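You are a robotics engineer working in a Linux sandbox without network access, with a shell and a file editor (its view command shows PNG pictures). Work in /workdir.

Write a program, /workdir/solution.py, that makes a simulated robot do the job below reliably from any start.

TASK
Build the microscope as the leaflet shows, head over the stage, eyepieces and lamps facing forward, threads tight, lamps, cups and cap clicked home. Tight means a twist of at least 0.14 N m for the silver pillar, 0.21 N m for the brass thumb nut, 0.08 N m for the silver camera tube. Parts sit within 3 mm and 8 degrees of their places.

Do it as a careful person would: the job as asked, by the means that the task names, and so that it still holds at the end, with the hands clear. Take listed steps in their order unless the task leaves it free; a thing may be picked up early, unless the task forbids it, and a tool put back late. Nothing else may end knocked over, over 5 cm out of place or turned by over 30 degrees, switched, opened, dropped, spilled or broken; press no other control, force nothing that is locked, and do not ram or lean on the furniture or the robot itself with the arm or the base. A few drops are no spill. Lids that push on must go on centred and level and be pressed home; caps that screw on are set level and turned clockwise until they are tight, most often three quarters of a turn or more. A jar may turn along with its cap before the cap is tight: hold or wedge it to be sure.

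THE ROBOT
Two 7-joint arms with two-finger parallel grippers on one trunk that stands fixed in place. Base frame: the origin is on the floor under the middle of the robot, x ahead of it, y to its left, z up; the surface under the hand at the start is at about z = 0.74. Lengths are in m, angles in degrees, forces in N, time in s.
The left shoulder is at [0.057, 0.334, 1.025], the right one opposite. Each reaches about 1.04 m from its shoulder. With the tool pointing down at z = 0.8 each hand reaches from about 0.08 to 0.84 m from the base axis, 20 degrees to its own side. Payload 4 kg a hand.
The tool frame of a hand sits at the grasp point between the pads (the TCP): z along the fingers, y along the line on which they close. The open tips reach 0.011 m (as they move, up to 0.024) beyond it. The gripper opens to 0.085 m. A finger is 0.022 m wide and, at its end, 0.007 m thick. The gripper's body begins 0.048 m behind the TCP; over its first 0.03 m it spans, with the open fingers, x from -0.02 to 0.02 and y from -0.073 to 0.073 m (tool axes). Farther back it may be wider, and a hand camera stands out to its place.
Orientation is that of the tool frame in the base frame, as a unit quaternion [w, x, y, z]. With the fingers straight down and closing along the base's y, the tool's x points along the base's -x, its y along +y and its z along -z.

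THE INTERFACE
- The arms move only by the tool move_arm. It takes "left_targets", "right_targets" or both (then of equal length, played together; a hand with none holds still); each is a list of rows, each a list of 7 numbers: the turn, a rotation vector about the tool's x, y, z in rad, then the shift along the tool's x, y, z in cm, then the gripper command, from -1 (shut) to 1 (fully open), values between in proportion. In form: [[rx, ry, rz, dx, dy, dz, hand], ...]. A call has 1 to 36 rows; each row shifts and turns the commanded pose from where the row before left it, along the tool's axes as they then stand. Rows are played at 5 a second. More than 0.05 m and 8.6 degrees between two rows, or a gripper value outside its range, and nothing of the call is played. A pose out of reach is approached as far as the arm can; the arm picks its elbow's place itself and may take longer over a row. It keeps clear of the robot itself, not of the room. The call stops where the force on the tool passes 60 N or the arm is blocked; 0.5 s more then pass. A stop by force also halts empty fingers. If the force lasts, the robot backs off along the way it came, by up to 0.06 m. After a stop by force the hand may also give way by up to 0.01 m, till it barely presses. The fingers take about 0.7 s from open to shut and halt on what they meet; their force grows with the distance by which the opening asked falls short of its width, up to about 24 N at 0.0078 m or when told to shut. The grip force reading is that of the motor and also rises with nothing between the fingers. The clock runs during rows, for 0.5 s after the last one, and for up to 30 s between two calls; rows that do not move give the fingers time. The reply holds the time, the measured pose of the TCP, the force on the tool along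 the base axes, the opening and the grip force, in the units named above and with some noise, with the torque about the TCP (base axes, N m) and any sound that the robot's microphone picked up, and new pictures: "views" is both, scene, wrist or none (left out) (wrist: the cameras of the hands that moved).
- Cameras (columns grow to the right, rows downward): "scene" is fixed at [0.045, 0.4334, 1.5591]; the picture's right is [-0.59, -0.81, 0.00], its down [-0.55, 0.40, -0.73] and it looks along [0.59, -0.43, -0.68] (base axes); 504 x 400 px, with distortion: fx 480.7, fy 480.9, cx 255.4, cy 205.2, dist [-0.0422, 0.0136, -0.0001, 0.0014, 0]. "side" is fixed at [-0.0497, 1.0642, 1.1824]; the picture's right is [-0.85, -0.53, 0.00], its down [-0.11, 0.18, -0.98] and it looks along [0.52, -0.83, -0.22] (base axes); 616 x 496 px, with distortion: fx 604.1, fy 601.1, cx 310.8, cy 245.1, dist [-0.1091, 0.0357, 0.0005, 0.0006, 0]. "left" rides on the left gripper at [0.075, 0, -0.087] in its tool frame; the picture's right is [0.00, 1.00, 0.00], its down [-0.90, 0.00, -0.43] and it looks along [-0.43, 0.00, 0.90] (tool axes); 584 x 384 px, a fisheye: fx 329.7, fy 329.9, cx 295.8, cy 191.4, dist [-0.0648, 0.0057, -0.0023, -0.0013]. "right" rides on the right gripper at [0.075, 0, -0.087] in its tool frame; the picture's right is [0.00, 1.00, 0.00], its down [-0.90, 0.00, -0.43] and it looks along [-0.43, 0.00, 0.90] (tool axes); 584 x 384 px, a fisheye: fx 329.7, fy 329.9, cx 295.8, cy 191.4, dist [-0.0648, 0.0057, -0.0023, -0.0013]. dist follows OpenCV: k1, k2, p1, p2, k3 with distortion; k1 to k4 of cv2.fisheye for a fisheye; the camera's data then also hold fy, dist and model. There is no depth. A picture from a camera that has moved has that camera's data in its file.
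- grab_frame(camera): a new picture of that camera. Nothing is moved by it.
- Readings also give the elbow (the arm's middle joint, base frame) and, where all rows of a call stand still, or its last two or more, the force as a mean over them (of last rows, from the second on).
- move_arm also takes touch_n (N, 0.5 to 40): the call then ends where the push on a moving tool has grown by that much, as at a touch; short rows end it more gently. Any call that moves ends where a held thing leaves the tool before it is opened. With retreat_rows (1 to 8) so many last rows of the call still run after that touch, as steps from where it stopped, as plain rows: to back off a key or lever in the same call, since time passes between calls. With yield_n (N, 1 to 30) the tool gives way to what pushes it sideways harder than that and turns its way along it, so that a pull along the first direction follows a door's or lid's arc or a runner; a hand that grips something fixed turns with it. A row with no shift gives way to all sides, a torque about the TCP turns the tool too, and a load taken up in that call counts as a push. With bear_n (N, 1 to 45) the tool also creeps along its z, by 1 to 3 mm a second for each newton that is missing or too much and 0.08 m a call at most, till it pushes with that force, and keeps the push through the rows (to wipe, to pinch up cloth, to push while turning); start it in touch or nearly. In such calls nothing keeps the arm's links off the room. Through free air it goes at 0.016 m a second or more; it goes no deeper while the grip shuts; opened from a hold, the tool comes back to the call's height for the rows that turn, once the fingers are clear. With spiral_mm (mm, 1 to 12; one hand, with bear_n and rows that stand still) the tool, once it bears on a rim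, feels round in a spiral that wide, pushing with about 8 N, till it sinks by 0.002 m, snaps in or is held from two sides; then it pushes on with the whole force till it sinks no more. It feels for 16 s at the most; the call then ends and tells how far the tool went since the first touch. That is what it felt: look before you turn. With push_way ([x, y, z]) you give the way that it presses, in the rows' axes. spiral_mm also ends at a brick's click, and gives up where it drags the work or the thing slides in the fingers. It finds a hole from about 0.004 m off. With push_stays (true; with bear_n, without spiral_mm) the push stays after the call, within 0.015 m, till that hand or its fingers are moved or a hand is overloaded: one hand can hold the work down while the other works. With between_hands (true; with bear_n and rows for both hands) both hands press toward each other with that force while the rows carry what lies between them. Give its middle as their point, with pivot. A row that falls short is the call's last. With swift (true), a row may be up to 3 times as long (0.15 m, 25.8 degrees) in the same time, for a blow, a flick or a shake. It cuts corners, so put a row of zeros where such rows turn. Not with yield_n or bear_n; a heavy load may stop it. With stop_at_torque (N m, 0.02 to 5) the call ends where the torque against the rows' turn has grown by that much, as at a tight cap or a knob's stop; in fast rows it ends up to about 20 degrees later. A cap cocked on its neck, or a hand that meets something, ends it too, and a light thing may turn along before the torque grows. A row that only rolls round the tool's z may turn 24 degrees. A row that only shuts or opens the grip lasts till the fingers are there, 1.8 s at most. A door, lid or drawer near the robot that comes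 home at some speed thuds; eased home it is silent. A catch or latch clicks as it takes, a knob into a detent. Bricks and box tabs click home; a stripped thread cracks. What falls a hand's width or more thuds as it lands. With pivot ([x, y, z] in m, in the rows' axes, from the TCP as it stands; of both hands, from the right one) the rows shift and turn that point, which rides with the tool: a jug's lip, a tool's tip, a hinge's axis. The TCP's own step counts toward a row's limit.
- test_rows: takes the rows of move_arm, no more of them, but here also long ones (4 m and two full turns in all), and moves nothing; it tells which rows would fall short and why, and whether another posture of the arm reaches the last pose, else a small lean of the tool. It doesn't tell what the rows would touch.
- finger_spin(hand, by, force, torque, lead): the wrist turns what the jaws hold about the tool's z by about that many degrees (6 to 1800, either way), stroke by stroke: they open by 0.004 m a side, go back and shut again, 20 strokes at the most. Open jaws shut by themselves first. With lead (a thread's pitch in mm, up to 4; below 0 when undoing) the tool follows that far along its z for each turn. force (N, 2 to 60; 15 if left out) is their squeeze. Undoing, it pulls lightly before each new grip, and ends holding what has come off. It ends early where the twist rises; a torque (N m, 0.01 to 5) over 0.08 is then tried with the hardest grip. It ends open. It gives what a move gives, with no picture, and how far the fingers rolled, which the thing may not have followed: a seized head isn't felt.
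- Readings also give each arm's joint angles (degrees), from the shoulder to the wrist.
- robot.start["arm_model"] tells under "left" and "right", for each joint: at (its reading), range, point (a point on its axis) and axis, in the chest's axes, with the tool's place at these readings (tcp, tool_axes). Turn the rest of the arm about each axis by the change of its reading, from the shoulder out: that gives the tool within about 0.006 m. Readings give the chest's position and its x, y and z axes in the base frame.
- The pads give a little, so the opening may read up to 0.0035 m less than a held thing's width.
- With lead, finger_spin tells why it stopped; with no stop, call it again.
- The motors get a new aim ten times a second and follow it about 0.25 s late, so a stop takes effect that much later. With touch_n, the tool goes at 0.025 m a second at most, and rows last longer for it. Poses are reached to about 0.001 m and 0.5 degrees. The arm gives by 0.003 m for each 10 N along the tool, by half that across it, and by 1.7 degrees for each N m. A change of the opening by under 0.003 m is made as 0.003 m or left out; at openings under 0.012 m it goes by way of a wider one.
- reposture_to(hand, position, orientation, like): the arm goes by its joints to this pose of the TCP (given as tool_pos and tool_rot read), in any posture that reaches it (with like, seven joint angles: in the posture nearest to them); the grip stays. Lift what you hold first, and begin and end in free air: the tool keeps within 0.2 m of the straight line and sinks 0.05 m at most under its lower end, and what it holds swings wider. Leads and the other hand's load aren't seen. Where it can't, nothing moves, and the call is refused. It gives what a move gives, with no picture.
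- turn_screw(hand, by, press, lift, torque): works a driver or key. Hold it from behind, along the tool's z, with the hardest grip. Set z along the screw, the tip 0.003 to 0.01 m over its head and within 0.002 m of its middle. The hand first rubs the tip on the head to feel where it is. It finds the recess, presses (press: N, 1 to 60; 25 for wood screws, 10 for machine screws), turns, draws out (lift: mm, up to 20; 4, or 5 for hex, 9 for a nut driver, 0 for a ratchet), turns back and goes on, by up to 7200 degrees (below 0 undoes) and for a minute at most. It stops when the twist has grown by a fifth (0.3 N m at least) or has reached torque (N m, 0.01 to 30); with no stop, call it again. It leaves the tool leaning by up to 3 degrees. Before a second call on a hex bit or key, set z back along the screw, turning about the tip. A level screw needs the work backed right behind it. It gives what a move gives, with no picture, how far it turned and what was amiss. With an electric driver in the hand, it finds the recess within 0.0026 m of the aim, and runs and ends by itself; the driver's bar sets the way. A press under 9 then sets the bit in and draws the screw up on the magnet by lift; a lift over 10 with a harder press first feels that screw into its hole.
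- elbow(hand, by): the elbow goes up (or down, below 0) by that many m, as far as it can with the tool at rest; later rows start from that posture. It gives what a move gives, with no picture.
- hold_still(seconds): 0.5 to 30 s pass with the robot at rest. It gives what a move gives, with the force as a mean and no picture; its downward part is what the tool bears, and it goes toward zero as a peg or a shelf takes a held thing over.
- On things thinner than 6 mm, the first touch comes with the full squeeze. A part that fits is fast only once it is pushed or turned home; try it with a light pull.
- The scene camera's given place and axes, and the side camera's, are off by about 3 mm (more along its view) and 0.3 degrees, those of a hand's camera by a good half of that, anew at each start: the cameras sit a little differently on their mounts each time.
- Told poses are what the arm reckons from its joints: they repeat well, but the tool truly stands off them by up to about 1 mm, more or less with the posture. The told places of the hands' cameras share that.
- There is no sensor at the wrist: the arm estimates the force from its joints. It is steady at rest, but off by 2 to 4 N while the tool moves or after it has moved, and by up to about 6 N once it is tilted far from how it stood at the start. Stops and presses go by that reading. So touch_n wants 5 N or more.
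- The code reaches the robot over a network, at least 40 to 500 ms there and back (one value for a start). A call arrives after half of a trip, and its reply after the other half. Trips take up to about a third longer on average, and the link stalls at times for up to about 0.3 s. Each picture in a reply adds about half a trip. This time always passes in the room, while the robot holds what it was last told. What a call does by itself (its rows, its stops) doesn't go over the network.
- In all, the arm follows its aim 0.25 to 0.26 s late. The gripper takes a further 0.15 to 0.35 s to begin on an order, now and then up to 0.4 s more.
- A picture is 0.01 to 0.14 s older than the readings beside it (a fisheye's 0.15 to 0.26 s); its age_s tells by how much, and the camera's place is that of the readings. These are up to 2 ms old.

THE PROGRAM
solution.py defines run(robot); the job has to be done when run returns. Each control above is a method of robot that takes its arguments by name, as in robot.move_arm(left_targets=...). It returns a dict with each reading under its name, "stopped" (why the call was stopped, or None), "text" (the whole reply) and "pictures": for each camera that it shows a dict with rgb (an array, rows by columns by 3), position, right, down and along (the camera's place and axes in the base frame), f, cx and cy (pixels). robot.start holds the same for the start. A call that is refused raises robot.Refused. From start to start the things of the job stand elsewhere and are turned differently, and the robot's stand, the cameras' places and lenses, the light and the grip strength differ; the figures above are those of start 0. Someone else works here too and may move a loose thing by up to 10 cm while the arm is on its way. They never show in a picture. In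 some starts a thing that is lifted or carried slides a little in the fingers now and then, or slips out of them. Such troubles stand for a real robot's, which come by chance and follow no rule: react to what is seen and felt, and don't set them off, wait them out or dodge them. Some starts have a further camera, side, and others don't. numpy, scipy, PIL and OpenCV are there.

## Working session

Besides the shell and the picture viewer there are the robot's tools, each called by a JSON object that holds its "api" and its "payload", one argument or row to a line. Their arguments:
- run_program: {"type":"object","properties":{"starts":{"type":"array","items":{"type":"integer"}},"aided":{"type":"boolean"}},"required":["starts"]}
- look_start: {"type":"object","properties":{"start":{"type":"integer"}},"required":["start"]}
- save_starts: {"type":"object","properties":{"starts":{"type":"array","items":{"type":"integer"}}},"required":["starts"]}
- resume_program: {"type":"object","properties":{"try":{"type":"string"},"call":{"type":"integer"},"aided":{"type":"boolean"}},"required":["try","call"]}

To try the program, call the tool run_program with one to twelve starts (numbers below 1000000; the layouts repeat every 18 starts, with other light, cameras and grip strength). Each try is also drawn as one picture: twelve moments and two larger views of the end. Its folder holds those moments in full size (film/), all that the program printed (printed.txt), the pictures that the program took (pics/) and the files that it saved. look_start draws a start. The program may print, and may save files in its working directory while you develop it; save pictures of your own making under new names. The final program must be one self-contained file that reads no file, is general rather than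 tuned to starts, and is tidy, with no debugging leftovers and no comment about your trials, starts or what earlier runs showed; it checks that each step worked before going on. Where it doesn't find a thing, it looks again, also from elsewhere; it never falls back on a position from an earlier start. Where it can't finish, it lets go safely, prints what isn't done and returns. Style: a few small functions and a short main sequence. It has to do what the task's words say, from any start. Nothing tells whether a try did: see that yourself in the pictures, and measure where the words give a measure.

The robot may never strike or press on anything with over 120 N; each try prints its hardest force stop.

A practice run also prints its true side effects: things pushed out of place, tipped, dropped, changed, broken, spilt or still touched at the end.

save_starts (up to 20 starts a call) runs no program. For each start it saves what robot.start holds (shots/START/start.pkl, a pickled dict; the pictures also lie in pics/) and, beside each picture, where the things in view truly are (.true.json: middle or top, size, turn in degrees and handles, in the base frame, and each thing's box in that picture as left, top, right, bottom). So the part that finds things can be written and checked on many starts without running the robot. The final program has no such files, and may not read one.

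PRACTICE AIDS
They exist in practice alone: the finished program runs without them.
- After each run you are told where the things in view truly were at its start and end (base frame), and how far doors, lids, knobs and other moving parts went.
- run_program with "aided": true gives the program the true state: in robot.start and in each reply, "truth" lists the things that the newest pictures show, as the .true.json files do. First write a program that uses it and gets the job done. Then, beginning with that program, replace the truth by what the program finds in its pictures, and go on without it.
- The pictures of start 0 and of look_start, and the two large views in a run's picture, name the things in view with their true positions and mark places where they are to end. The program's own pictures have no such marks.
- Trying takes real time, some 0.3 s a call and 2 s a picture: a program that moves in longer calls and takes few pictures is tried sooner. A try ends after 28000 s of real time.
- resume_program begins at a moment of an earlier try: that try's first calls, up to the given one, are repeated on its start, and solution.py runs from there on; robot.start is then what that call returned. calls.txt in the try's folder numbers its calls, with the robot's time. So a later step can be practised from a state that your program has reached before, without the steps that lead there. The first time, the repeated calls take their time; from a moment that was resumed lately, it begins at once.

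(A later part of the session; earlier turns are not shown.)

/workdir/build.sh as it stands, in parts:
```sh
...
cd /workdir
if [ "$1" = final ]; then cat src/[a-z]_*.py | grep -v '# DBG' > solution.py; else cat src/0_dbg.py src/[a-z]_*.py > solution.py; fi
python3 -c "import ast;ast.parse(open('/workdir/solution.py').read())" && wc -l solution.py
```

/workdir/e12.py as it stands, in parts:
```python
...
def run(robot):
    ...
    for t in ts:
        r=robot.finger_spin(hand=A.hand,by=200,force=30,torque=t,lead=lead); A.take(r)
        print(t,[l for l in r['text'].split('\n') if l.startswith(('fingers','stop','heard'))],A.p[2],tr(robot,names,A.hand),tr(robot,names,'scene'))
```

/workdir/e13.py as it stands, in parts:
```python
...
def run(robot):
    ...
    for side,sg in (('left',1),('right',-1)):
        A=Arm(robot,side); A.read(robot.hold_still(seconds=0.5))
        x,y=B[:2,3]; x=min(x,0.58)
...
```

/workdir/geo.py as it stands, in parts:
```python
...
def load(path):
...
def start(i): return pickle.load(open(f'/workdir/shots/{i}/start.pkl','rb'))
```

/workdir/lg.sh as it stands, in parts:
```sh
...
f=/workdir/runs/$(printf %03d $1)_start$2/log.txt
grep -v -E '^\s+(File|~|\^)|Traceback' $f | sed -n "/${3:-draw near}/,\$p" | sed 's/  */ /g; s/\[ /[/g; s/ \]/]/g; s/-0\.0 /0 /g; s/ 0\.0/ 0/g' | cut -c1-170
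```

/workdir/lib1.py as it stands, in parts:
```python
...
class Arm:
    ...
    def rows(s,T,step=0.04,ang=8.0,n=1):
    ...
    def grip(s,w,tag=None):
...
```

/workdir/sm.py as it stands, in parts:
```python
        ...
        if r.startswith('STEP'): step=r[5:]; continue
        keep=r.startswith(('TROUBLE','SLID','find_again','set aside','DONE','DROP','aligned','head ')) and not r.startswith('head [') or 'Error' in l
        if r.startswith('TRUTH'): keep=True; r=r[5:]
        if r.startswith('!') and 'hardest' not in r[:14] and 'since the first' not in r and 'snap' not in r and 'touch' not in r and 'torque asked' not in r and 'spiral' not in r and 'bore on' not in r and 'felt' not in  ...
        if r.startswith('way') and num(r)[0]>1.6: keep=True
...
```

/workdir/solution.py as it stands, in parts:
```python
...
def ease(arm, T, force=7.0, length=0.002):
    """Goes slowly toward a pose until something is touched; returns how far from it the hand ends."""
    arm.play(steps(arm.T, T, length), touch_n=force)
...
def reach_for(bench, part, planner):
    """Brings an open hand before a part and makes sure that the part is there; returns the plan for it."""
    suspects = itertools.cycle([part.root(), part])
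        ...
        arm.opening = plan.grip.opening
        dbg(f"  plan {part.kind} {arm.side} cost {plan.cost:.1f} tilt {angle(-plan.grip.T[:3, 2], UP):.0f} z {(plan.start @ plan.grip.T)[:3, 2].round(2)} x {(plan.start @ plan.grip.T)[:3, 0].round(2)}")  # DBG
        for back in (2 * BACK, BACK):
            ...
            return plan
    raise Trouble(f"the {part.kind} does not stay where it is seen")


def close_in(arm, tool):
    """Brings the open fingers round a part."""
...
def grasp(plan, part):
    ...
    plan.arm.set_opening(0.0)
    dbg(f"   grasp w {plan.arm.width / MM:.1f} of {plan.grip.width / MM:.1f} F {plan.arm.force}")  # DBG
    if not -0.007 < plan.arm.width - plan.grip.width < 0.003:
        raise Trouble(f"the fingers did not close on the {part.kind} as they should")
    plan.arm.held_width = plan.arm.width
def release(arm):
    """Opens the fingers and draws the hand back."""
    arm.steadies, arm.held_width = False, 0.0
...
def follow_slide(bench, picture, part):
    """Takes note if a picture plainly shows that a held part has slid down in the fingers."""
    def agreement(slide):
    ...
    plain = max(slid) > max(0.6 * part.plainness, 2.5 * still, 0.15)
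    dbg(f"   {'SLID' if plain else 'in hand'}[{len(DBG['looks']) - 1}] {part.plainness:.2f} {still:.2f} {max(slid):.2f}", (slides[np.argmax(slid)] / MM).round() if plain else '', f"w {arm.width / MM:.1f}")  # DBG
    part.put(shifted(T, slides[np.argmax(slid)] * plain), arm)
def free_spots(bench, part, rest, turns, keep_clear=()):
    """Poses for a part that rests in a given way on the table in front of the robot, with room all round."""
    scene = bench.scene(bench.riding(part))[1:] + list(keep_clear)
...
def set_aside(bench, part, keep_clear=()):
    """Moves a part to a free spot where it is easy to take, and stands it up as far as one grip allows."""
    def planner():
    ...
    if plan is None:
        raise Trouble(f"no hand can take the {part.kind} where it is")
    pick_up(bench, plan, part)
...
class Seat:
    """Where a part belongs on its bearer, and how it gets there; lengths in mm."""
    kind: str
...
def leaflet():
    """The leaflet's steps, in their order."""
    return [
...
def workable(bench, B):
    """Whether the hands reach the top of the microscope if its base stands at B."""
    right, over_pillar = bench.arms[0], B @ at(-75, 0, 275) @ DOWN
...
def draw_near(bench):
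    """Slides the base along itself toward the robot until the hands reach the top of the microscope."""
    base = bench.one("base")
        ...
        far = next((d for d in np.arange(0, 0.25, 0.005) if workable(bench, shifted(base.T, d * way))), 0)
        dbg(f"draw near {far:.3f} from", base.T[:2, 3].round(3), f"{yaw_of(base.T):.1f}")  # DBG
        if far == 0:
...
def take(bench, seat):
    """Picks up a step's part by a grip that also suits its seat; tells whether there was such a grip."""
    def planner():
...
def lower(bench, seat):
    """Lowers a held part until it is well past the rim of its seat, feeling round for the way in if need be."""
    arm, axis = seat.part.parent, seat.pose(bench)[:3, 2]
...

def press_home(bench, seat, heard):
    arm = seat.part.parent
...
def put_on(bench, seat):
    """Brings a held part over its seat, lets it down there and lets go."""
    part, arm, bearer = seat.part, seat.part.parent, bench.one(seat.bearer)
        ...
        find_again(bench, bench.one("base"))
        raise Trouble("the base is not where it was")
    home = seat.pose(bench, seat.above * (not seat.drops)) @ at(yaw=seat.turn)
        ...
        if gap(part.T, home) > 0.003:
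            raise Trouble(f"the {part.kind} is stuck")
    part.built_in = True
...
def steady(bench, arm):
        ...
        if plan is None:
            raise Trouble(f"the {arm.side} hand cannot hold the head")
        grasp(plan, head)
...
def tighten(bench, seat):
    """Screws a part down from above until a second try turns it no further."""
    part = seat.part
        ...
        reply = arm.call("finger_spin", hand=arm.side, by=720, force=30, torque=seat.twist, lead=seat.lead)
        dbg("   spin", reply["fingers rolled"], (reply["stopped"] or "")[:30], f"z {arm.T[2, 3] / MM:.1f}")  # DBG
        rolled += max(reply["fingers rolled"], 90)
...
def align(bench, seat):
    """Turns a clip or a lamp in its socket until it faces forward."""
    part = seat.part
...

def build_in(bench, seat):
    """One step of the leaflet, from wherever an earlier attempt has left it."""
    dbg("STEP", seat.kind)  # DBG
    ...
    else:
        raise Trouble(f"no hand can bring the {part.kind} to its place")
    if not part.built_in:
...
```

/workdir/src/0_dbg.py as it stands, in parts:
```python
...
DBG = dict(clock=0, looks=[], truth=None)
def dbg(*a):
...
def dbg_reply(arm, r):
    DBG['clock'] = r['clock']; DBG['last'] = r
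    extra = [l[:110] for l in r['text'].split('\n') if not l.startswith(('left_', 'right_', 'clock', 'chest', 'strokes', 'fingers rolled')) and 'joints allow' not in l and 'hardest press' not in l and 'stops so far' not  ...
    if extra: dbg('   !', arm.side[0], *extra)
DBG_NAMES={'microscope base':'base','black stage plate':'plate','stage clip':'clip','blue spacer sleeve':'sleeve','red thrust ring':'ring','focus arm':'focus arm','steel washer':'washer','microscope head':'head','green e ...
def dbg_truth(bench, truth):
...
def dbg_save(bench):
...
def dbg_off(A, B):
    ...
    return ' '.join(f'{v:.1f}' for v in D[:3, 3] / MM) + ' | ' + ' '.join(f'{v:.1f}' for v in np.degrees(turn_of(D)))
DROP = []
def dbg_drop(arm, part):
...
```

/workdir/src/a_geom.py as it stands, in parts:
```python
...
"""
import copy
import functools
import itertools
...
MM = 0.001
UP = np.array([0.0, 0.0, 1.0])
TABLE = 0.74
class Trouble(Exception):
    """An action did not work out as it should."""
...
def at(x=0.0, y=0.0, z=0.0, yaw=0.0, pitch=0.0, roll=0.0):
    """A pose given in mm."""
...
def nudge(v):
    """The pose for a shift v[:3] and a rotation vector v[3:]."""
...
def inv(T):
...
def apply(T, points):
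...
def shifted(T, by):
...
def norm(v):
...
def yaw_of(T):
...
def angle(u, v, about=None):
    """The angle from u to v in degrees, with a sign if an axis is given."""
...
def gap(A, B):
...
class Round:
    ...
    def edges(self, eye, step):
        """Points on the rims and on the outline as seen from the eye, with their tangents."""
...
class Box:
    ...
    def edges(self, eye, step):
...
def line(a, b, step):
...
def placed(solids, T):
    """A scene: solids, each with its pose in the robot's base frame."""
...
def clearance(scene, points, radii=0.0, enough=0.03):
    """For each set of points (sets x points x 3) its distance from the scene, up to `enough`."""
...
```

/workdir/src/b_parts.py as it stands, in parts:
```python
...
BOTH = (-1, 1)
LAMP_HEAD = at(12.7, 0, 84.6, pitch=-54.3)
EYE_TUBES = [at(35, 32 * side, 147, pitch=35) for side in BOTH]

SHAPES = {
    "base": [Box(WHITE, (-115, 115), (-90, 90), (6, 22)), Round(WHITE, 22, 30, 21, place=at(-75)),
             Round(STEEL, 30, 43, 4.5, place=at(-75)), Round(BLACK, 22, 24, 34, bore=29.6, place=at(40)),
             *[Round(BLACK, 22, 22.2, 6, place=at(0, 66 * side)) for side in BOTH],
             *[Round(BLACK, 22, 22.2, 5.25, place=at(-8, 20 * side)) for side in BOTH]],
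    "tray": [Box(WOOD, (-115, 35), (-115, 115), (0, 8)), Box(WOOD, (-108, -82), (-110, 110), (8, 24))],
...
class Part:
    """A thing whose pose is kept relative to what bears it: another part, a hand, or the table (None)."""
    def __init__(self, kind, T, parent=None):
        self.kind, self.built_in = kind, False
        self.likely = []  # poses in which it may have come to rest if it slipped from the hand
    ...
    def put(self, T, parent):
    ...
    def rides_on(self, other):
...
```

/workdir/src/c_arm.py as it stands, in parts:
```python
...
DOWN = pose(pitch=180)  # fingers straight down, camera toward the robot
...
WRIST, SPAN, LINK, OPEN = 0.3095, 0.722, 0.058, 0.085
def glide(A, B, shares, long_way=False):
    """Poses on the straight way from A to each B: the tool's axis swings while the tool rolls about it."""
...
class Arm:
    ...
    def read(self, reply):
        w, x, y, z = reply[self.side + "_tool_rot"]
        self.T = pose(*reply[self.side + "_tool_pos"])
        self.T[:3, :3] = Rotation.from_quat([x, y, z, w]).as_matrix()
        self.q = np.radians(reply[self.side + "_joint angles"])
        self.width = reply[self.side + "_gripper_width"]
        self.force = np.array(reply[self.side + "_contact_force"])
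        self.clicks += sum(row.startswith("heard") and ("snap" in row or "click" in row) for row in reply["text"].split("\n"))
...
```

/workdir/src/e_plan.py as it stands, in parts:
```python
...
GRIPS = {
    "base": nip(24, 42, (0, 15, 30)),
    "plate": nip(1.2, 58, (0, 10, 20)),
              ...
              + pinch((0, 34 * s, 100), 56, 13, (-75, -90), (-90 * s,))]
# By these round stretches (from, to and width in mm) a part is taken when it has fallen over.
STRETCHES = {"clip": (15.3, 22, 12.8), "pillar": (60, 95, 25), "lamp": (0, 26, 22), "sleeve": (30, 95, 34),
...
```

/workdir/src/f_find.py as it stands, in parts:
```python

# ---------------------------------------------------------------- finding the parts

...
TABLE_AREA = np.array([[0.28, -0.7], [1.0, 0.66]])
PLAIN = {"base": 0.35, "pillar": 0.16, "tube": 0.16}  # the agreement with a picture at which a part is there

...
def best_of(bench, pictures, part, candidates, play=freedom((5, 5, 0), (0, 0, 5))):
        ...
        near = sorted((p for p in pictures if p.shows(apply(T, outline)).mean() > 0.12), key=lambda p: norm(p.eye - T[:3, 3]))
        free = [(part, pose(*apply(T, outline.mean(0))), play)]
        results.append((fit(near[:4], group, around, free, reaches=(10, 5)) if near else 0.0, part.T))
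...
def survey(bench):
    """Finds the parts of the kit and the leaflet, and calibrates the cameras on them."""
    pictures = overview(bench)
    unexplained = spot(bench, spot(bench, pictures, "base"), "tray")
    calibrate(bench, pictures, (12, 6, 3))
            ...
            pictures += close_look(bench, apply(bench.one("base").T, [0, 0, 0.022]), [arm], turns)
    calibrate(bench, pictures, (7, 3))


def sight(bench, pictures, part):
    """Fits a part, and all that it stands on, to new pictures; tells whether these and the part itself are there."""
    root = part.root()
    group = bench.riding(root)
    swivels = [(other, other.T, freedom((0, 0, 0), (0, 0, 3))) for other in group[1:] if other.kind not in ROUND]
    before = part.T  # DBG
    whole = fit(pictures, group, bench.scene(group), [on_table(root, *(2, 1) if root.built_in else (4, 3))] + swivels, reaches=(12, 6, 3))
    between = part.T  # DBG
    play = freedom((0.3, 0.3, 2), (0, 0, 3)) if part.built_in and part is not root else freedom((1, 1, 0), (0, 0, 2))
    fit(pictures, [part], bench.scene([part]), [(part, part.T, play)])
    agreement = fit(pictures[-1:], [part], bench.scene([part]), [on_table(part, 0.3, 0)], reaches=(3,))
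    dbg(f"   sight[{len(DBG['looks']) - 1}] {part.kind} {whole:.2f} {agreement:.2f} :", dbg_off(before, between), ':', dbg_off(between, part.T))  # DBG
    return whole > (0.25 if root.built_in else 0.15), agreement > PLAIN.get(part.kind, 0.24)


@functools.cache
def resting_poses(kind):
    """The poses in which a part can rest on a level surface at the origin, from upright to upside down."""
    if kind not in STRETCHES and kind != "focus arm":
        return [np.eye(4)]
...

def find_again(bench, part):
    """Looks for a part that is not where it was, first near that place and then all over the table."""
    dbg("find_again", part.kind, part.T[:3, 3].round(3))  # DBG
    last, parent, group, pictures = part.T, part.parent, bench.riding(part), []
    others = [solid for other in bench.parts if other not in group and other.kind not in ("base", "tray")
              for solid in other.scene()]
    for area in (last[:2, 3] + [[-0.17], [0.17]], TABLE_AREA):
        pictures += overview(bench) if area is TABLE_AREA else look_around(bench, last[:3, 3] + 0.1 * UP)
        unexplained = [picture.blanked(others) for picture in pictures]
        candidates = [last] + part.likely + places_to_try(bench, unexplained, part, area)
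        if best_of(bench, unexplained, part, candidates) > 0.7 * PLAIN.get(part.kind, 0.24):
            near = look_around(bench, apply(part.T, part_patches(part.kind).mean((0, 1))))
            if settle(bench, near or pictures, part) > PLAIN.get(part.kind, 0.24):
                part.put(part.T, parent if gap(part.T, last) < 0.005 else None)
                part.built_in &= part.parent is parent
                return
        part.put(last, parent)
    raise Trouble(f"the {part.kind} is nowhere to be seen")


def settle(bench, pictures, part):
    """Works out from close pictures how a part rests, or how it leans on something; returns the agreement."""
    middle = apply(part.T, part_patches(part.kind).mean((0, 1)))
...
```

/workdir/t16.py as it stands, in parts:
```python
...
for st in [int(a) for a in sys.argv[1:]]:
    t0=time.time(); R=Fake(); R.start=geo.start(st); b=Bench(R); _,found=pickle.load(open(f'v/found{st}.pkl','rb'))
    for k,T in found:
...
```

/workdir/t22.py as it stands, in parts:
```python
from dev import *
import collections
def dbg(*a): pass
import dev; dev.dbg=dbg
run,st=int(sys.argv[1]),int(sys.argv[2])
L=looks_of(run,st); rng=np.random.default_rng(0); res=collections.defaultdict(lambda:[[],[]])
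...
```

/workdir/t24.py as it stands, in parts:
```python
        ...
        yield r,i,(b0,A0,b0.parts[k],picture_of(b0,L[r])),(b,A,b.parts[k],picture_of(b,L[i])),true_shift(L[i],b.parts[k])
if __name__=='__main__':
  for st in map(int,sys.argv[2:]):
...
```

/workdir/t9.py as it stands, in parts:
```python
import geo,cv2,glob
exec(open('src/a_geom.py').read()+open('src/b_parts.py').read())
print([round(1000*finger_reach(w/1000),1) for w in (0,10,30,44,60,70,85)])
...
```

```bash
cd /workdir && cp -r src src_026 && cat > src/g_job.py <<'EOF'


# ---------------------------------------------------------------- handling a part

def ease(arm, T, force=7.0, length=0.002):
    """Goes slowly toward a pose until something is touched; returns how far from it the hand ends."""
    arm.play(steps(arm.T, T, length), touch_n=force)
    return gap(arm.T, T)


def reach_for(bench, part, planner):
    """Brings an open hand before a part and makes sure that the part is there; returns the plan for it."""
    confirmed = []
    for _ in range(5):
        plan = planner()
        if plan is None:
            return None
        arm, pictures = plan.arm, []
        part.put(plan.start, part.parent)
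        arm.opening = plan.grip.opening
        dbg(f"  plan {part.kind} {arm.side} cost {plan.cost:.1f} tilt {angle(-plan.grip.T[:3, 2], UP):.0f} z {(plan.start @ plan.grip.T)[:3, 2].round(2)} x {(plan.start @ plan.grip.T)[:3, 0].round(2)}")  # DBG
        for back in (2 * BACK, BACK):
            travel(bench, arm, arm.within_reach(part.T @ plan.grip.T @ pose(z=-back)))
            pictures.append(bench.look(arm))
            missing = sight(bench, pictures, part)
            if missing and missing not in confirmed:
                confirmed += [missing] * find_again(bench, missing)
                break
            if gap(part.T, plan.start) > 0.012:
                break
        else:
            return plan
    raise Trouble(f"the {part.kind} does not stay where it is seen")


def close_in(plan, part):
    """Brings the open fingers round a part; until that has proved right, its place is in doubt."""
    arm, tool, part.in_doubt = plan.arm, part.T @ plan.grip.T, True
    arm.go(tool @ pose(z=-BACK), 0.01)
    if ease(arm, tool, length=0.004) > 0.0025:
        raise Trouble(f"the {arm.side} hand met something on its way to the {part.kind}")
    arm.go(tool, exact=True)


def grasp(bench, part, planner):
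    """Closes a hand on a part; returns the plan for it, or None if there is none."""
    plan = reach_for(bench, part, planner)
    if plan is not None:
        close_in(plan, part)
        plan.arm.set_opening(0.0)
        dbg(f"   grasp w {plan.arm.width / MM:.1f} of {plan.grip.width / MM:.1f} F {plan.arm.force}")  # DBG
        if not -0.008 < plan.arm.width - plan.grip.width < 0.003:
            raise Trouble(f"the fingers did not close on the {part.kind} as they should")
        plan.arm.held_width, part.in_doubt = plan.arm.width, False
    return plan


def must(plan, what):
    if plan is None:
        raise Trouble(f"no hand can {what}")
    return plan


def release(arm):
    """Opens the fingers and draws the hand back."""
    arm.steadies, arm.held_width = False, 0.0
    arm.set_opening(min(arm.width + 0.016, OPEN) if arm.opening == 0 else arm.opening)
    arm.play(arm.within_reach(steps(arm.T, arm.T @ pose(z=-BACK), 0.012)))


def lift(bench, plan, part, by=0.025 * UP):
    """Notes how a gripped part looks in the fingers, and raises it."""
    arm = plan.arm
    part.put(arm.T @ inv(plan.grip.T), arm)
    part.likely, gripped = [part.T], part.place
    free = [(part, arm.T, freedom((1, 0.3, 1), (0.3, 1, 0.3)))]
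    part.plainness = fit([bench.look(arm)], [part], bench.scene([part]), free, reaches=(6, 3))
    part.bias, part.place = inv(gripped) @ part.place, gripped
    arm.go(shifted(arm.T, by), 0.005)
    dbg_drop(arm, part)  # DBG


def follow_slide(bench, picture, part):
    """Takes note if a picture plainly shows that a held part has slid down in the fingers."""
    def agreement(slide):
        part.put(shifted(T, slide) @ part.bias, arm)
        return fit([picture], [part], around, [(part, arm.T, freedom((0.4, 0.1, 0.4), (0, 0.5, 0)))], reaches=(3,))

    arm, T, around = part.parent, part.T, bench.scene([part])
    slides = [length * MM * way for way in (-UP, -T[:3, 2], arm.T[:3, 2]) for length in np.arange(3, 14, 1.5)]
    still, slid = agreement(0 * UP), [0.0]
    if still < 0.45 * part.plainness:
        slid = [agreement(slide) for slide in slides]
    plain = max(slid) > max(0.6 * part.plainness, 2.5 * still, 0.15)
    dbg(f"   {'SLID' if plain else 'in hand'}[{len(DBG['looks']) - 1}] {part.plainness:.2f} {still:.2f} {max(slid):.2f}", (slides[np.argmax(slid)] / MM).round() if plain else '', f"w {arm.width / MM:.1f}")  # DBG
    part.put(shifted(T, slides[np.argmax(slid)] * plain), arm)


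def set_down(bench, part, T):
    arm = part.parent
    travel(bench, arm, shifted(T, 0.025 * UP) @ inv(part.place))
    follow_slide(bench, bench.look(arm), part)
    part.likely.append(T)
    arm.go(shifted(T, 0.02 * UP) @ inv(part.place), 0.005, exact=True)
    ease(arm, shifted(T, -0.003 * UP) @ inv(part.place), 5.0)
    part.put(T, None)
    release(arm)
    if sight(bench, [bench.look(arm)], part):
        find_again(bench, part)


def free_spots(bench, part, rest, turns, keep_clear):
    """Poses for a part that rests in a given way on the table in front of the robot, with room all round."""
    scene = bench.scene(bench.riding(part))[1:] + list(keep_clear)
    facing = yaw_of(bench.one("base").T) + np.array(turns)
    grid = itertools.product(np.arange(0.36, 0.7, 0.03), np.arange(-0.39, 0.4, 0.03), facing)
    spots, outline = flat_poses(np.array(list(grid))) @ rest, part_patches(part.kind).reshape(-1, 3)[::3]
    room = clearance(scene, np.array([apply(T, outline) for T in spots]), enough=0.07)
    side = 1 if part.kind in ("head", "focus arm") and part.T[1, 3] > -0.1 else -1
    wanted = [0.48, bench.one("base").T[1, 3] + 0.22 * side]
    order = np.argsort(norm(spots[:, :2, 3] - wanted) - 4 * room + (room < 0.02))
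    return np.concatenate([alike(part.kind, T) for T in spots[order[:5 * len(turns)]]])


def set_aside(bench, part, keep_clear=()):
    """Moves a part to a free spot where it is easy to take, and stands it up as far as one grip allows."""
    def planner():
        grips = grips_for(part)
        for rest in resting_poses(part.kind):
            for turns in ([0], range(45, 360, 45))[:1 if part.kind in ROUND and abs(rest[2, 2]) > 0.99 else 2]:
                plan = plan_grip(bench, part, grips, free_spots(bench, part, rest, turns, keep_clear), 0.025 * UP)
                if plan is not None:
                    return plan

    dbg("set aside", part.kind)  # DBG
    plan = must(grasp(bench, part, planner), f"take the {part.kind} where it is")
    lift(bench, plan, part)
    set_down(bench, part, plan.goal)


# ---------------------------------------------------------------- the steps of the leaflet

@dataclass
class Seat:
    """Where a part belongs on its bearer, and how it gets there; lengths in mm."""
    part: Part
    bearer: Part
    place: np.ndarray
    depth: float  # over this length it slides in or on
    above: float = 0.0  # it is let go this high: to drop the rest, or to stand on the start of its thread
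    drops: bool = False
    clicks: bool = False
    lead: float = 0.0
    twist: float = 0.0  # N m, with a margin over what counts as tight
    steady: bool = False  # the left hand holds the head meanwhile
    turn: float = 0.0  # it goes on turned by so many degrees
    screwed: float = 0.0

    def pose(self, height=0.0, turn=0.0):
        return self.bearer.T @ self.place @ at(z=height, yaw=turn)

    def offset(self):
        """The part's pose as seen from its seat."""
        return inv(self.pose()) @ self.part.T

    def short(self):
        """How many mm the part is short of where it is to be let go."""
        return self.offset()[2, 3] / MM - self.above

    def tool(self, height):
        """The pose of the hand that holds the part so many mm over its seat."""
        return self.pose(height, self.turn) @ inv(self.part.place)


def leaflet(bench):
    """The leaflet's steps, in their order."""
    one, base, head = bench.one, bench.one("base"), bench.one("head")
    return [
        Seat(one("plate"), base, at(40, 0, 22), 2),
        *[Seat(clip, base, at(-8, 20 * s, 22), 13) for clip, s in zip(bench.all("clip"), BOTH)],
        Seat(one("pillar"), base, at(-75, 0, 30), 13, above=6, lead=1.5, twist=0.3),
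        *[Seat(lamp, base, at(0, 66 * s, 22), 10, clicks=True) for lamp, s in zip(bench.all("lamp"), BOTH)],
        Seat(one("sleeve"), base, at(-75, 0, 30), 178),
        Seat(one("ring"), base, at(-75, 0, 125), 83, above=18, drops=True),
        Seat(one("focus arm"), base, at(-75, 0, 129), 79, turn=20),  # the nut will drag it clockwise
        Seat(one("washer"), base, at(-75, 0, 179), 29, above=4.5, drops=True),
        Seat(one("nut"), base, at(-75, 0, 181.5), 27, above=7.5, lead=1.25, twist=0.33),
        Seat(one("cap"), base, at(-75, 0, 199), 9, clicks=True),
        Seat(head, one("focus arm"), at(115, 0, -28), 50),
        Seat(one("tube"), head, at(-11, 0, 118), 9, above=3.8, lead=1.0, twist=0.2, steady=True),
        Seat(one("camera"), head, at(-11, 0, 146.5), 20, steady=True),
        *[Seat(eyepiece, head, mouth @ at(z=-20), 20, steady=True)
          for eyepiece, mouth in zip(bench.all("eyepiece"), EYE_TUBES)],
        *[Seat(cup, head, mouth @ at(z=24), 6, clicks=True, steady=True)
          for cup, mouth in zip(bench.all("cup"), EYE_TUBES)],
    ]


def plan_step(bench, seat):
    """The best way to bring a step's part to its seat, if there is any."""
    part, T = seat.part, seat.pose(seat.above, seat.turn)
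    return plan_grip(bench, part, grips_for(part), alike(part.kind, T), (seat.depth - seat.above + 14) * MM * T[:3, 2])


def plan_hold(bench):
    return plan_grip(bench, bench.one("head"), HEAD_HOLDS, arms=bench.arms[1:])


def workable(bench, B):
    """Whether the hands reach the top of the microscope if its base stands at B."""
    right, over_pillar = bench.arms[0], B @ at(-75, 0, 275) @ DOWN
    x, y, _ = over_pillar[:3, 3] - right.shoulder
    leaning = pose(*over_pillar[:3, 3], 180 + np.degrees(np.arctan2(y, x)), 14) @ DOWN
    by_right = np.array([leaning, B @ at(29, 0, 328) @ DOWN, *[B @ at(100, 32 * s, 300) @ DOWN for s in BOTH]])
    return (right.span(by_right) < SPAN).all() and min(arm.span(over_pillar) for arm in bench.arms) < SPAN


def draw_near(bench):
    """Slides the base along itself toward the robot until the hands reach the top of the microscope."""
    base = bench.one("base")
    for _ in range(3):
        way = -np.sign(base.T[0, 0]) * base.T[:3, 0]
        far = next((d for d in np.arange(0, 0.25, 0.005) if workable(bench, shifted(base.T, d * way))), 0)
        dbg(f"draw near {far:.3f} from", base.T[:2, 3].round(3), f"{yaw_of(base.T):.1f}")  # DBG
        if far == 0:
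            return
        pull = (far + 0.012) * way
        track = [solid for share in (0, 0.5, 1) for solid in placed(SHAPES["base"][:1], shifted(base.T, share * pull))]
        for part in bench.parts:
            if part.kind in KIT and clearance(track[1:], apply(part.T, part_patches(part.kind))).min() < 0.012:
                set_aside(bench, part, track)
        plan = grasp(bench, base, lambda: plan_grip(bench, base, GRIPS["base"], shifted(base.T, pull)[None]))
        arm = must(plan, "move the base").arm
        goal = shifted(arm.T, pull)
        arm.play([*steps(arm.T, goal, 0.005), goal])
        arm.play([arm.T @ inv(goal) @ arm.T])
        base.put(arm.T @ inv(plan.grip.T), None)
        release(arm)
        level = pose(*base.T[:2, 3], TABLE, yaw_of(base.T))
        best_of(bench, [bench.look(arm)], base, [level @ at(-75, yaw=turn) @ at(75) for turn in range(-6, 7, 3)])


def lay_out(bench, seats):
    """Thinks the job through, and moves the parts that no hand could take at their turn while there is room."""
    future, seats_then = copy.deepcopy((bench, seats), {id(bench.robot): bench.robot})
    left = future.arms[1]
    for seat, then in zip(seats, seats_then):
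        hold = plan_hold(future) if then.steady and not left.steadies else None
        if hold:
            left.T, left.steadies = then.bearer.T @ hold.grip.T, True
            left.q = left.follow(left.rest_joints, glide(left.rest, left.T[None], np.linspace(0.1, 1, 12)))[0][0, -1]
        if seat.part.kind in KIT and plan_step(future, then) is None:
            set_aside(bench, seat.part)
        then.part.put(then.pose(), then.bearer)


def take(bench, seat):
    """Picks up a step's part by a grip that also suits its seat; tells whether there was such a grip."""
    part = seat.part
    plan = grasp(bench, part, lambda: plan_step(bench, seat))
    if plan is not None:
        seat.turn = yaw_of(inv(seat.pose()) @ plan.goal)
        off_the_seat = (seat.pose(seat.depth + 14) - part.T)[:3, 3]
        lift(bench, plan, part, off_the_seat if part.parent is seat.bearer else 0.025 * UP)
    return plan is not None


def lower(bench, seat):
    """Lowers a held part until it is well past the rim of its seat, feeling round for the way in if need be."""
    arm, axis = seat.part.parent, seat.pose()[:3, 2]
    inside = np.clip(seat.depth - seat.above - 5, 3.5 if seat.clicks else 2, 12)
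    for spiral in (4, 6, None):
        ease(arm, shifted(arm.T, -axis * (seat.short() + 3 * (not seat.drops)) * MM), 6.0)
        if seat.short() > inside:
            follow_slide(bench, bench.look(arm), seat.part)
        dbg(f"   short {seat.short():.1f}", dbg_off(seat.pose(seat.above, seat.turn), seat.part.T))  # DBG
        if seat.short() < inside:
            return
        if spiral:
            arm.play([arm.T] * 5, bear_n=8, spiral_mm=spiral, push_way=[float(v) for v in -axis @ arm.T[:3, :3]])
    if not seat.clicks or seat.short() > 15:
        raise Trouble(f"the {seat.part.kind} does not go on")


def press_home(seat, heard):
    """Pushes a held part on, a little at a time, until it clicks; then takes the load off."""
    arm, axis = seat.part.parent, seat.pose()[:3, 2]
    for _ in range(12):
        if arm.clicks == heard and arm.force @ axis < 34:
            arm.play([shifted(arm.T, -0.00125 * k * axis) for k in (1, 2)])
            dbg(f"   press F {arm.force @ axis:.0f}", dbg_off(seat.pose(0, seat.turn), seat.part.T))  # DBG
    arm.play([shifted(arm.T, 0.0003 * max(arm.force @ axis, 0) * axis)])
    if arm.clicks == heard:
        raise Trouble(f"the {seat.part.kind} does not click")


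def check(bench, pictures, part, heights=(0,)):
    """Makes sure from pictures that a part sits on its seat, and notes how it is turned there."""
    home, turns = part.place, [0] if part.kind in ROUND else range(-24, 25, 6)
    sight(bench, pictures, part)
    candidates = [part.parent.T @ home @ at(z=height, yaw=turn) for height in heights for turn in turns]
    agreement = best_of(bench, pictures, part, candidates, freedom((0.3, 0.3, 0.3), (0, 0, 3)))
    off = inv(home) @ part.place
    if off[2, 3] > 0.003:
        part.built_in = False
        raise Trouble(f"the {part.kind} is stuck")
    part.place = home @ at(yaw=yaw_of(off))
    if agreement < PLAIN[part.kind] and not find_again(bench, part):
        raise Trouble(f"the {part.kind} is not on its seat")


def put_on(bench, seat):
    """Brings a held part over its seat, lets it down there and lets go."""
    part, arm = seat.part, seat.part.parent
    travel(bench, arm, seat.tool(seat.depth + 14))
    picture, heard = bench.look(arm), arm.clicks
    follow_slide(bench, picture, part)
    if sight(bench, [picture], seat.bearer) is seat.bearer.root():
        seat.bearer.root().in_doubt = True
        raise Trouble("the base is not where it was")
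    home = seat.pose(seat.above * (not seat.drops), seat.turn)
    part.likely.append(home)
    arm.go(seat.tool(seat.depth + 9), 0.005, exact=True)
    try:
        lower(bench, seat)
        if seat.clicks:
            press_home(seat, heard)
    except Trouble:
        arm.go(seat.tool(seat.depth + 14), 0.005)
        raise
    height = (inv(home) @ part.T)[2, 3] / MM * (not seat.clicks)
    part.put(home, seat.bearer)
    part.built_in = True
    release(arm)
    check(bench, [bench.look(arm)], part, [0, height] if height > 4.5 else [0])
    dbg("  seated", dbg_off(seat.pose(), part.T))  # DBG


def steady(bench):
    """Has the left hand take hold of the head, bring it exactly over the stage, and keep it there."""
    head, arm = bench.one("head"), bench.arms[1]
    if not arm.steadies:
        must(grasp(bench, head, lambda: plan_hold(bench)), "hold the head")
        arm.steadies, ideal = True, bench.one("base").T @ OVER_THE_STAGE
        dbg("   steady", dbg_off(head.T, ideal))  # DBG
        arm.go(ideal @ inv(head.T) @ arm.T, 0.002)
        head.put(ideal, head.parent)


def let_go_of_head(bench):
    if bench.arms[1].steadies:
        release(bench.arms[1])


def tighten(bench, seat):
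    """Screws a part down from above until a second try turns it no further."""
    part, whole_thread = seat.part, 360 * seat.above / seat.lead
    upright = [grip for grip in GRIPS[part.kind] if grip.T[2, 2] < -0.999]
    plan = must(reach_for(bench, part, lambda: plan_grip(bench, part, upright)), f"turn the {part.kind}")
    arm = plan.arm
    close_in(plan, part)
    for _ in range(int(whole_thread / 720) + 5):
        reply = arm.call("finger_spin", hand=arm.side, by=720, force=30, torque=seat.twist, lead=seat.lead)
        dbg("   spin", reply["fingers rolled"], (reply["stopped"] or "")[:30], f"z {arm.T[2, 3] / MM:.1f}")  # DBG
        seat.screwed += reply["fingers rolled"]
        if reply["fingers rolled"] < 12 and "torque asked" in reply["text"] and seat.screwed > 0.4 * whole_thread:
            break
    else:
        raise Trouble(f"the {part.kind} does not screw down tight")
    part.put(seat.pose(), seat.bearer)
    arm.opening, part.in_doubt = arm.width, False
    release(arm)
    check(bench, [bench.look(arm)], part)


def swivel(bench, seat, turn):
    """Turns a part on its seat until it points so many degrees from forward."""
    part = seat.part
    grips = RING_HOLDS if part.kind == "focus arm" else GRIPS[part.kind]
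    plan = grasp(bench, part, lambda: plan_grip(bench, part, grips, seat.pose(0, turn)[None]))
    arm = must(plan, f"turn the {part.kind}").arm
    part.put(seat.pose(0, turn), seat.bearer)
    arm.go(part.T @ plan.grip.T, 0.002, exact=True)
    release(arm)
    check(bench, [bench.look(arm)], part)
    dbg("  aligned", part.kind, dbg_off(seat.pose(), part.T))  # DBG


def align(bench, seat, play=4.0):
    """Turns a clip or a lamp in its socket until it faces forward."""
    for _ in range(4):
        if abs(yaw_of(seat.offset())) < play:
            return
        swivel(bench, seat, 0)
    raise Trouble(f"the {seat.part.kind} does not face forward")


def centre_ring(bench, seat):
    """Swings the clamped focus arm over the stage: only clockwise, since the other way loosens the nut."""
    check(bench, close_look(bench, apply(seat.part.T, [0.08, 0, 0.02]), bench.arms), seat.part)
    for _ in range(4):
        if yaw_of(seat.offset()) < -1.2:
            swivel(bench, seat, 12)
            break
        if yaw_of(seat.offset()) < 0.7:
            return
        swivel(bench, seat, 0)
    raise Trouble("the focus arm is not clamped over the stage")


def build_in(bench, seats, seat):
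    """One step of the leaflet, from wherever an earlier attempt has left it."""
    part = seat.part
    dbg("STEP", part.kind, dbg_times())  # DBG
    if part.parent is None and gap(part.T, seat.pose(seat.above)) < 0.003 + seat.above * MM:
        part.put(seat.pose(seat.above * (not seat.drops), yaw_of(seat.offset())), seat.bearer)
        part.built_in = not seat.clicks
    for _ in range(4):
        if seat.steady:
            steady(bench)
        if part.built_in:
            break
        if take(bench, seat):
            put_on(bench, seat)
        else:
            let_go_of_head(bench)
            set_aside(bench, part)
    if not part.built_in:
        raise Trouble(f"no hand can bring the {part.kind} to its place")
    if seat.lead:
        tighten(bench, seat)
    if part.kind in ("clip", "lamp"):
        align(bench, seat)
    if part.kind == "nut":
        centre_ring(bench, next(seat for seat in seats if seat.part.kind == "focus arm"))


def inspect(bench, seats):
    """Looks the microscope over from several sides, and puts right what has been turned or pushed out of line."""
    base, head = bench.one("base"), bench.one("head")
    for _ in range(3):
        let_go_of_head(bench)
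        pictures = look_around(bench, apply(base.T, [0.02, 0, 0.11]))
        for _ in range(2):
            sight(bench, pictures, head)
        off = inv(base.T @ OVER_THE_STAGE) @ head.T
        dbg("head", dbg_off(np.eye(4), off), len(pictures), dbg_times())  # DBG
        if norm(off[:2, 3]) < 0.002 and abs(yaw_of(off)) < 4:
            break
        steady(bench)
    else:
        raise Trouble("the head does not stay over the stage")
    for seat in seats:
        if seat.part.kind in ("clip", "lamp"):
            check(bench, pictures, seat.part)
            align(bench, seat, 6.5)


# ---------------------------------------------------------------- the job

def empty_hands(bench):
    """Puts what a hand still holds back where it came from, and lets go of all else."""
    for arm in bench.arms:
        arm.call("hold_still", seconds=1)
        held = next((part for part in bench.parts if part.parent is arm), None)
        if held and not arm.has_lost_hold():
            set_down(bench, held, held.likely[0])
        else:
            if held:
                held.put(pose(*held.T[:2, 3], TABLE), None)
                held.in_doubt = True
            release(arm)


def insist(bench, action, *arguments):
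    """Tries an action several times; after a mishap it empties the hands and looks for what may have moved."""
    for attempt in range(6):
        try:
            if attempt:
                empty_hands(bench)
                for part in bench.parts:
                    if part.in_doubt:
                        find_again(bench, part)
            return action(bench, *arguments)
        except Trouble as trouble:
            dbg("TROUBLE", trouble)  # DBG
            if attempt == 5:
                raise


def withdraw(bench):
    for arm in bench.arms:
        travel(bench, arm, arm.rest)


def run(robot):
    bench, to_do = Bench(robot), ["finding the parts"]
    try:
        insist(bench, survey)
        seats = leaflet(bench)
        to_do = [f"fitting the {seat.part.kind}" for seat in seats] + ["the last check"]
        insist(bench, draw_near)
        insist(bench, lay_out, seats)
        for seat in seats:
            insist(bench, build_in, seats, seat)
            to_do.pop(0)
        insist(bench, inspect, seats)
        dbg("DONE", dbg_times())  # DBG
        print("The microscope is built.")
    except Trouble as trouble:
        print(f"Stopped, because {trouble}. Not done: {', '.join(to_do)}.")
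        with contextlib.suppress(Trouble):
            empty_hands(bench)
    except Exception:  # DBG
        dbg(traceback.format_exc()); print(traceback.format_exc()[-100:])  # DBG
    with contextlib.suppress(Trouble):
        insist(bench, withdraw)
    dbg_save(bench)  # DBG
EOF
python3 - <<'EOF'
import re
def sub(f,a,b,n=1):
    s=open(f).read(); assert s.count(a)>=1,(f,a); open(f,'w').write(s.replace(a,b) if n==0 else s.replace(a,b,n))
sub('src/a_geom.py','import copy\n','import collections\nimport contextlib\nimport copy\n')
sub('src/b_parts.py','self.kind, self.built_in = kind, False','self.kind, self.built_in, self.in_doubt = kind, False, False')
sub('src/b_parts.py','EYE_TUBES = [','OVER_THE_STAGE = at(40, 0, 101)  # the head, as seen from the base\nEYE_TUBES = [')
sub('src/e_plan.py','"base": nip(24, 42, (0, 15, 30)),','"base": pinch((-75, 0, 30), 42, 6, (0,), ALL_ROUND) + pinch((-75, 0, 30), 42, 3, (15,), ALL_ROUND, cost=1),')
sub('src/e_plan.py','# By these round','RING_HOLDS = pinch((115, 0, 11), 69, 8, (-30, -15, 0, 15, 30), (0, 180))\n# By these round')
sub('src/0_dbg.py','DROP = []','DBG_T0 = time.time()\ndef dbg_times(): return f"(wall {time.time() - DBG_T0:.0f} cpu {time.process_time():.0f})"\nDROP = []')
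f='src/f_find.py'
sub(f,'PLAIN = {"base": 0.35, "pillar": 0.16, "tube": 0.16}  # the agreement with a picture at which a part is there',
 '# The agreement with a picture at which a part counts as seen; shiny and grey parts have faint edges.\nPLAIN = collections.defaultdict(lambda: 0.17, base=0.3, pillar=0.1, tube=0.12, cup=0.12, washer=0.14, cap=0.14)')
sub(f,'free = [(part, pose(*apply(T, outline.mean(0))), play)]','free = [(part, T if part.built_in else pose(*apply(T, outline.mean(0))), play)]')
sub(f,'''    pictures = overview(bench)
    unexplained''','''    bench.parts = []
    pictures = overview(bench)
    unexplained''')
sub(f,'''    calibrate(bench, pictures, (7, 3))
''','''    calibrate(bench, pictures, (7, 3))
    bench.one("base").built_in = True
''')
s=open(f).read(); a=s.index('def sight('); b=s.index('@functools.cache\ndef resting_poses')
s=s[:a]+'''def sight(bench, pictures, part):
    """Fits a part, and all that it stands on, to new pictures; returns which of them is missing, if any."""
    root, firm = part.root(), part.built_in and any(arm.steadies for arm in bench.arms)
    group = bench.riding(root)
    free = [on_table(root, *(1, 0.3) if firm else (2, 1) if root.built_in else (4, 3))]
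    free += [(other, other.T, freedom(np.array([0.6, 0.6, 0]) * (other.kind == "head"), (0, 0, 3)))
             for other in group if other is not root and other.kind not in ROUND and not firm]
    before = part.T  # DBG
    whole = fit(pictures, group, bench.scene(group), free, reaches=(12, 6, 3))
    if not part.built_in:
        fit(pictures, [part], bench.scene([part]), [on_table(part, 1, 2)])
    place = part.place
    own = fit(pictures[-1:], [part], bench.scene([part]), [on_table(part, 0.5, 0)], reaches=(3,))
    part.place = place
    dbg(f"   sight[{len(DBG['looks']) - 1}] {part.kind} {whole:.2f} {own:.2f} :", dbg_off(before, part.T))  # DBG
    return root if whole < (0.22 if root.built_in else 0.11) else part if own < PLAIN[part.kind] else None


'''+s[b:]
a=s.index('def find_again('); b=s.index('def settle(')
s=s[:a]+'''def find_again(bench, part):
    """Looks for a part near its last place and then all over the table; tells whether it had stayed in place."""
    dbg("find_again", part.kind, part.T[:3, 3].round(3), dbg_times())  # DBG
    last, parent, group, pictures, sure = part.T, part.parent, bench.riding(part), [], max(PLAIN[part.kind], 0.2)
    others = [solid for other in bench.parts if other not in group and other.kind not in ("base", "tray")
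              and not part.rides_on(other) for solid in other.scene()]
    for area in (last[:2, 3] + [[-0.17], [0.17]], TABLE_AREA):
        pictures += overview(bench) if area is TABLE_AREA else look_around(bench, last[:3, 3] + 0.1 * UP)
        unexplained = [picture.blanked(others) for picture in pictures]
        candidates = [last] + part.likely + places_to_try(bench, unexplained, part, area)
        if best_of(bench, unexplained, part, candidates) > 0.7 * sure:
            near = look_around(bench, apply(part.T, part_patches(part.kind).mean((0, 1))))
            if settle(bench, near or pictures, part) > sure:
                stayed = gap(part.T, last) < 0.005 and angle(part.T[:3, 2], last[:3, 2]) < 15
                part.put(last if stayed and parent else part.T, parent if stayed else None)
                part.built_in, part.in_doubt = part.built_in and part.parent is parent, False
                return bool(stayed)
        part.put(last, parent)
    raise Trouble(f"the {part.kind} is nowhere to be seen")


'''+s[b:]
open(f,'w').write(s)
EOF
cat > fake.py <<'EOF'
# kinematic dry run: fake.py SOURCE...   (SOURCE = layout number with v/found, or run:start)
import dev; from dev import *
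G=dev.__dict__
class Robot:
    class Refused(Exception): pass
    def __init__(s,st):
        s.start=geo.start(st%18); s.arms={k:Arm(s,k) for k in('left','right')}; s.cmd={k:a.T for k,a in s.arms.items()}; s.hold={k:0 for k in s.arms}; s.clock=0; s.click=False; s.spun=0; s.calls=0
    def reply(s,text='',**k):
        r=dict(clock=s.clock,text=text,stopped=None,**k); s.calls+=1
        for n,a in s.arms.items():
            x,y,z,w=Rotation.from_matrix(a.T[:3,:3]).as_quat()
            r.update({n+'_tool_rot':[w,x,y,z],n+'_tool_pos':a.T[:3,3],n+'_joint angles':np.degrees(a.q),n+'_gripper_width':a.width,n+'_contact_force':[0,0,0]})
        return r
    def move_arm(s,left_targets=None,right_targets=None,**o):
        n='left' if left_targets else 'right'; a=s.arms[n]; rows=np.array(left_targets or right_targets); P=[]
        assert norm(rows[:,:3]).max()<np.radians(8.6) and norm(rows[:,3:6]).max()<5,rows
        for r in rows: s.cmd[n]=s.cmd[n]@nudge(np.r_[r[3:6]/100,r[:3]]); P.append(s.cmd[n])
        q,j,strain=(v[0] for v in a.follow(a.q,np.array(P)[None],elbow_up=False)); a.q=q[-1]; a.T=s.cmd[n]; s.clock+=len(rows)/5+.7
        if strain.max()>2.5: G['dbg'](f'   STRAIN {n} {strain.max():.1f}',np.degrees(q[strain.argmax()]).round())
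        if (j[:,3,1]<-0.47).any(): G['dbg'](f'   ELBOW {j[:,3,1].min():.2f}')
        want=(rows[-1,6]+1)/2*OPEN; a.width=max(want,s.hold[n]) if want==0 else want
        if want: s.hold[n]=0
        t='heard: snap' if s.click else ''; s.click=False
        return s.reply(t)
    def elbow(s,hand,by):
        a=s.arms[hand]; a.q=a.follow(a.q,np.array([[a.T]*12]))[0][0,-1]; s.clock+=2; return s.reply()
    def hold_still(s,seconds): return s.reply()
    def finger_spin(s,**k):
        s.spun+=1; s.clock+=60; return s.reply('torque asked',**{'fingers rolled':0 if s.spun%4==0 else 720})
def layout(src):
    if ':' in src:
        run,st=map(int,src.split(':')); L=pickle.load(open(f'runs/{run:03d}_start{st}/looks.pkl','rb')); l=L[16]; P=[Part(k,T) for k,T,_,_ in l['parts']]
        for p,(k,T,par,_) in zip(P,l['parts']):
            if par is not None: p.put(T,P[par])
        return st,P
    st=int(src); P=[Part(k,T) for k,T in pickle.load(open(f'v/found{st}.pkl','rb'))[1]]; one=lambda k:next(p for p in P if p.kind==k)
    if not 0.82<one('leaflet').T[0,3]<0.86: one('leaflet').put(pose(0.845,one('base').T[1,3],TABLE),None)
    for p in P:
        if p.kind in('plate','ring','washer','clip','lamp'): p.put(p.T,one('tray'))
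        if p.kind=='pillar': p.put(p.T,one('foot'))
    return st,P
real={k:G[k] for k in('close_in','press_home','tighten','build_in','travel')}
def dry(src,before=None,verbose=False):
    st,P=layout(src); R=Robot(st); out=[]; t0=time.process_time(); step=['']
    def dbg_(*a):
        s=' '.join(map(str,a)).strip()
        if s.startswith('STEP'): step[0]=s.split(' (')[0][5:]
        if verbose: print(s)
        if s.startswith(('TROUBLE','set aside','STRAIN','ELBOW','Traceback')) or s.startswith('way') and float(s.split()[3])>1.3: out.append(f'{step[0]}: {s[-400:]}')
    def survey_(b):
        b.parts=P; b.wall=min([b.wall]+[p.T[1,3]-0.13 for p in P]); b.one('base').built_in=True; R.bench=b
    def close_in_(plan,part): real['close_in'](plan,part); R.hold[plan.arm.side]=plan.grip.width
    def press_(seat,heard): R.click=True; real['press_home'](seat,heard)
    def build_(b,seats,seat):
        if before: before(b,seat)
        real['build_in'](b,seats,seat)
    def best_(b,pics,part,c,play=None): return 1.0
    G.update(dbg=dbg_,survey=survey_,close_in=close_in_,press_home=press_,build_in=build_,sight=lambda *a:None,fit=lambda *a,**k:1.0,follow_slide=lambda *a:None,best_of=best_,dbg_save=lambda b:None,find_again=lambda b,p:setattr(p,'in_doubt',False) or True,print=lambda *a:out.append(a[0][:150]))
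    Bench.look=lambda s,a:None
    G['run'](R); del G['print']
    o=[]
    for s in out:
        if s not in o: o.append(s)
    print(f'== {src} clock {R.clock:.0f} calls {R.calls} cpu {time.process_time()-t0:.0f} |',' | '.join(o),flush=True); return R
if __name__=='__main__':
    for s in sys.argv[1:]: dry(s,verbose=bool(__import__('os').environ.get('V')))
EOF
./build.sh && ./par.sh fake.py "26:105 26:107" "26:108 26:106"
```

```text
1776 solution.py
== 26:105 clock 1730 calls 572 cpu 52 | : set aside eyepiece | : set aside tube | sleeve: way r risk 1.89 legs [3, 8, 7, 3] | focus arm: way l risk 2.27 legs [2] | focus arm: way l risk 2.29 legs [1, 9, 6, 1] | The microscope is built.
== 26:107 clock 1746 calls 557 cpu 29 | : set aside cup | : set aside tube | sleeve: way r risk 1.74 legs [3, 14, 35, 2] | The microscope is built.
== 26:108 clock 1719 calls 560 cpu 42 | : set aside tube | sleeve: way r risk 1.89 legs [3, 12, 10, 3] | cup: ELBOW -0.48 | The microscope is built.
== 26:106 clock 1737 calls 569 cpu 34 | : set aside cap | : set aside tube | sleeve: way r risk 1.74 legs [3, 14, 12, 2] | cap: way l risk 2.15 legs [11] | The microscope is built.
```

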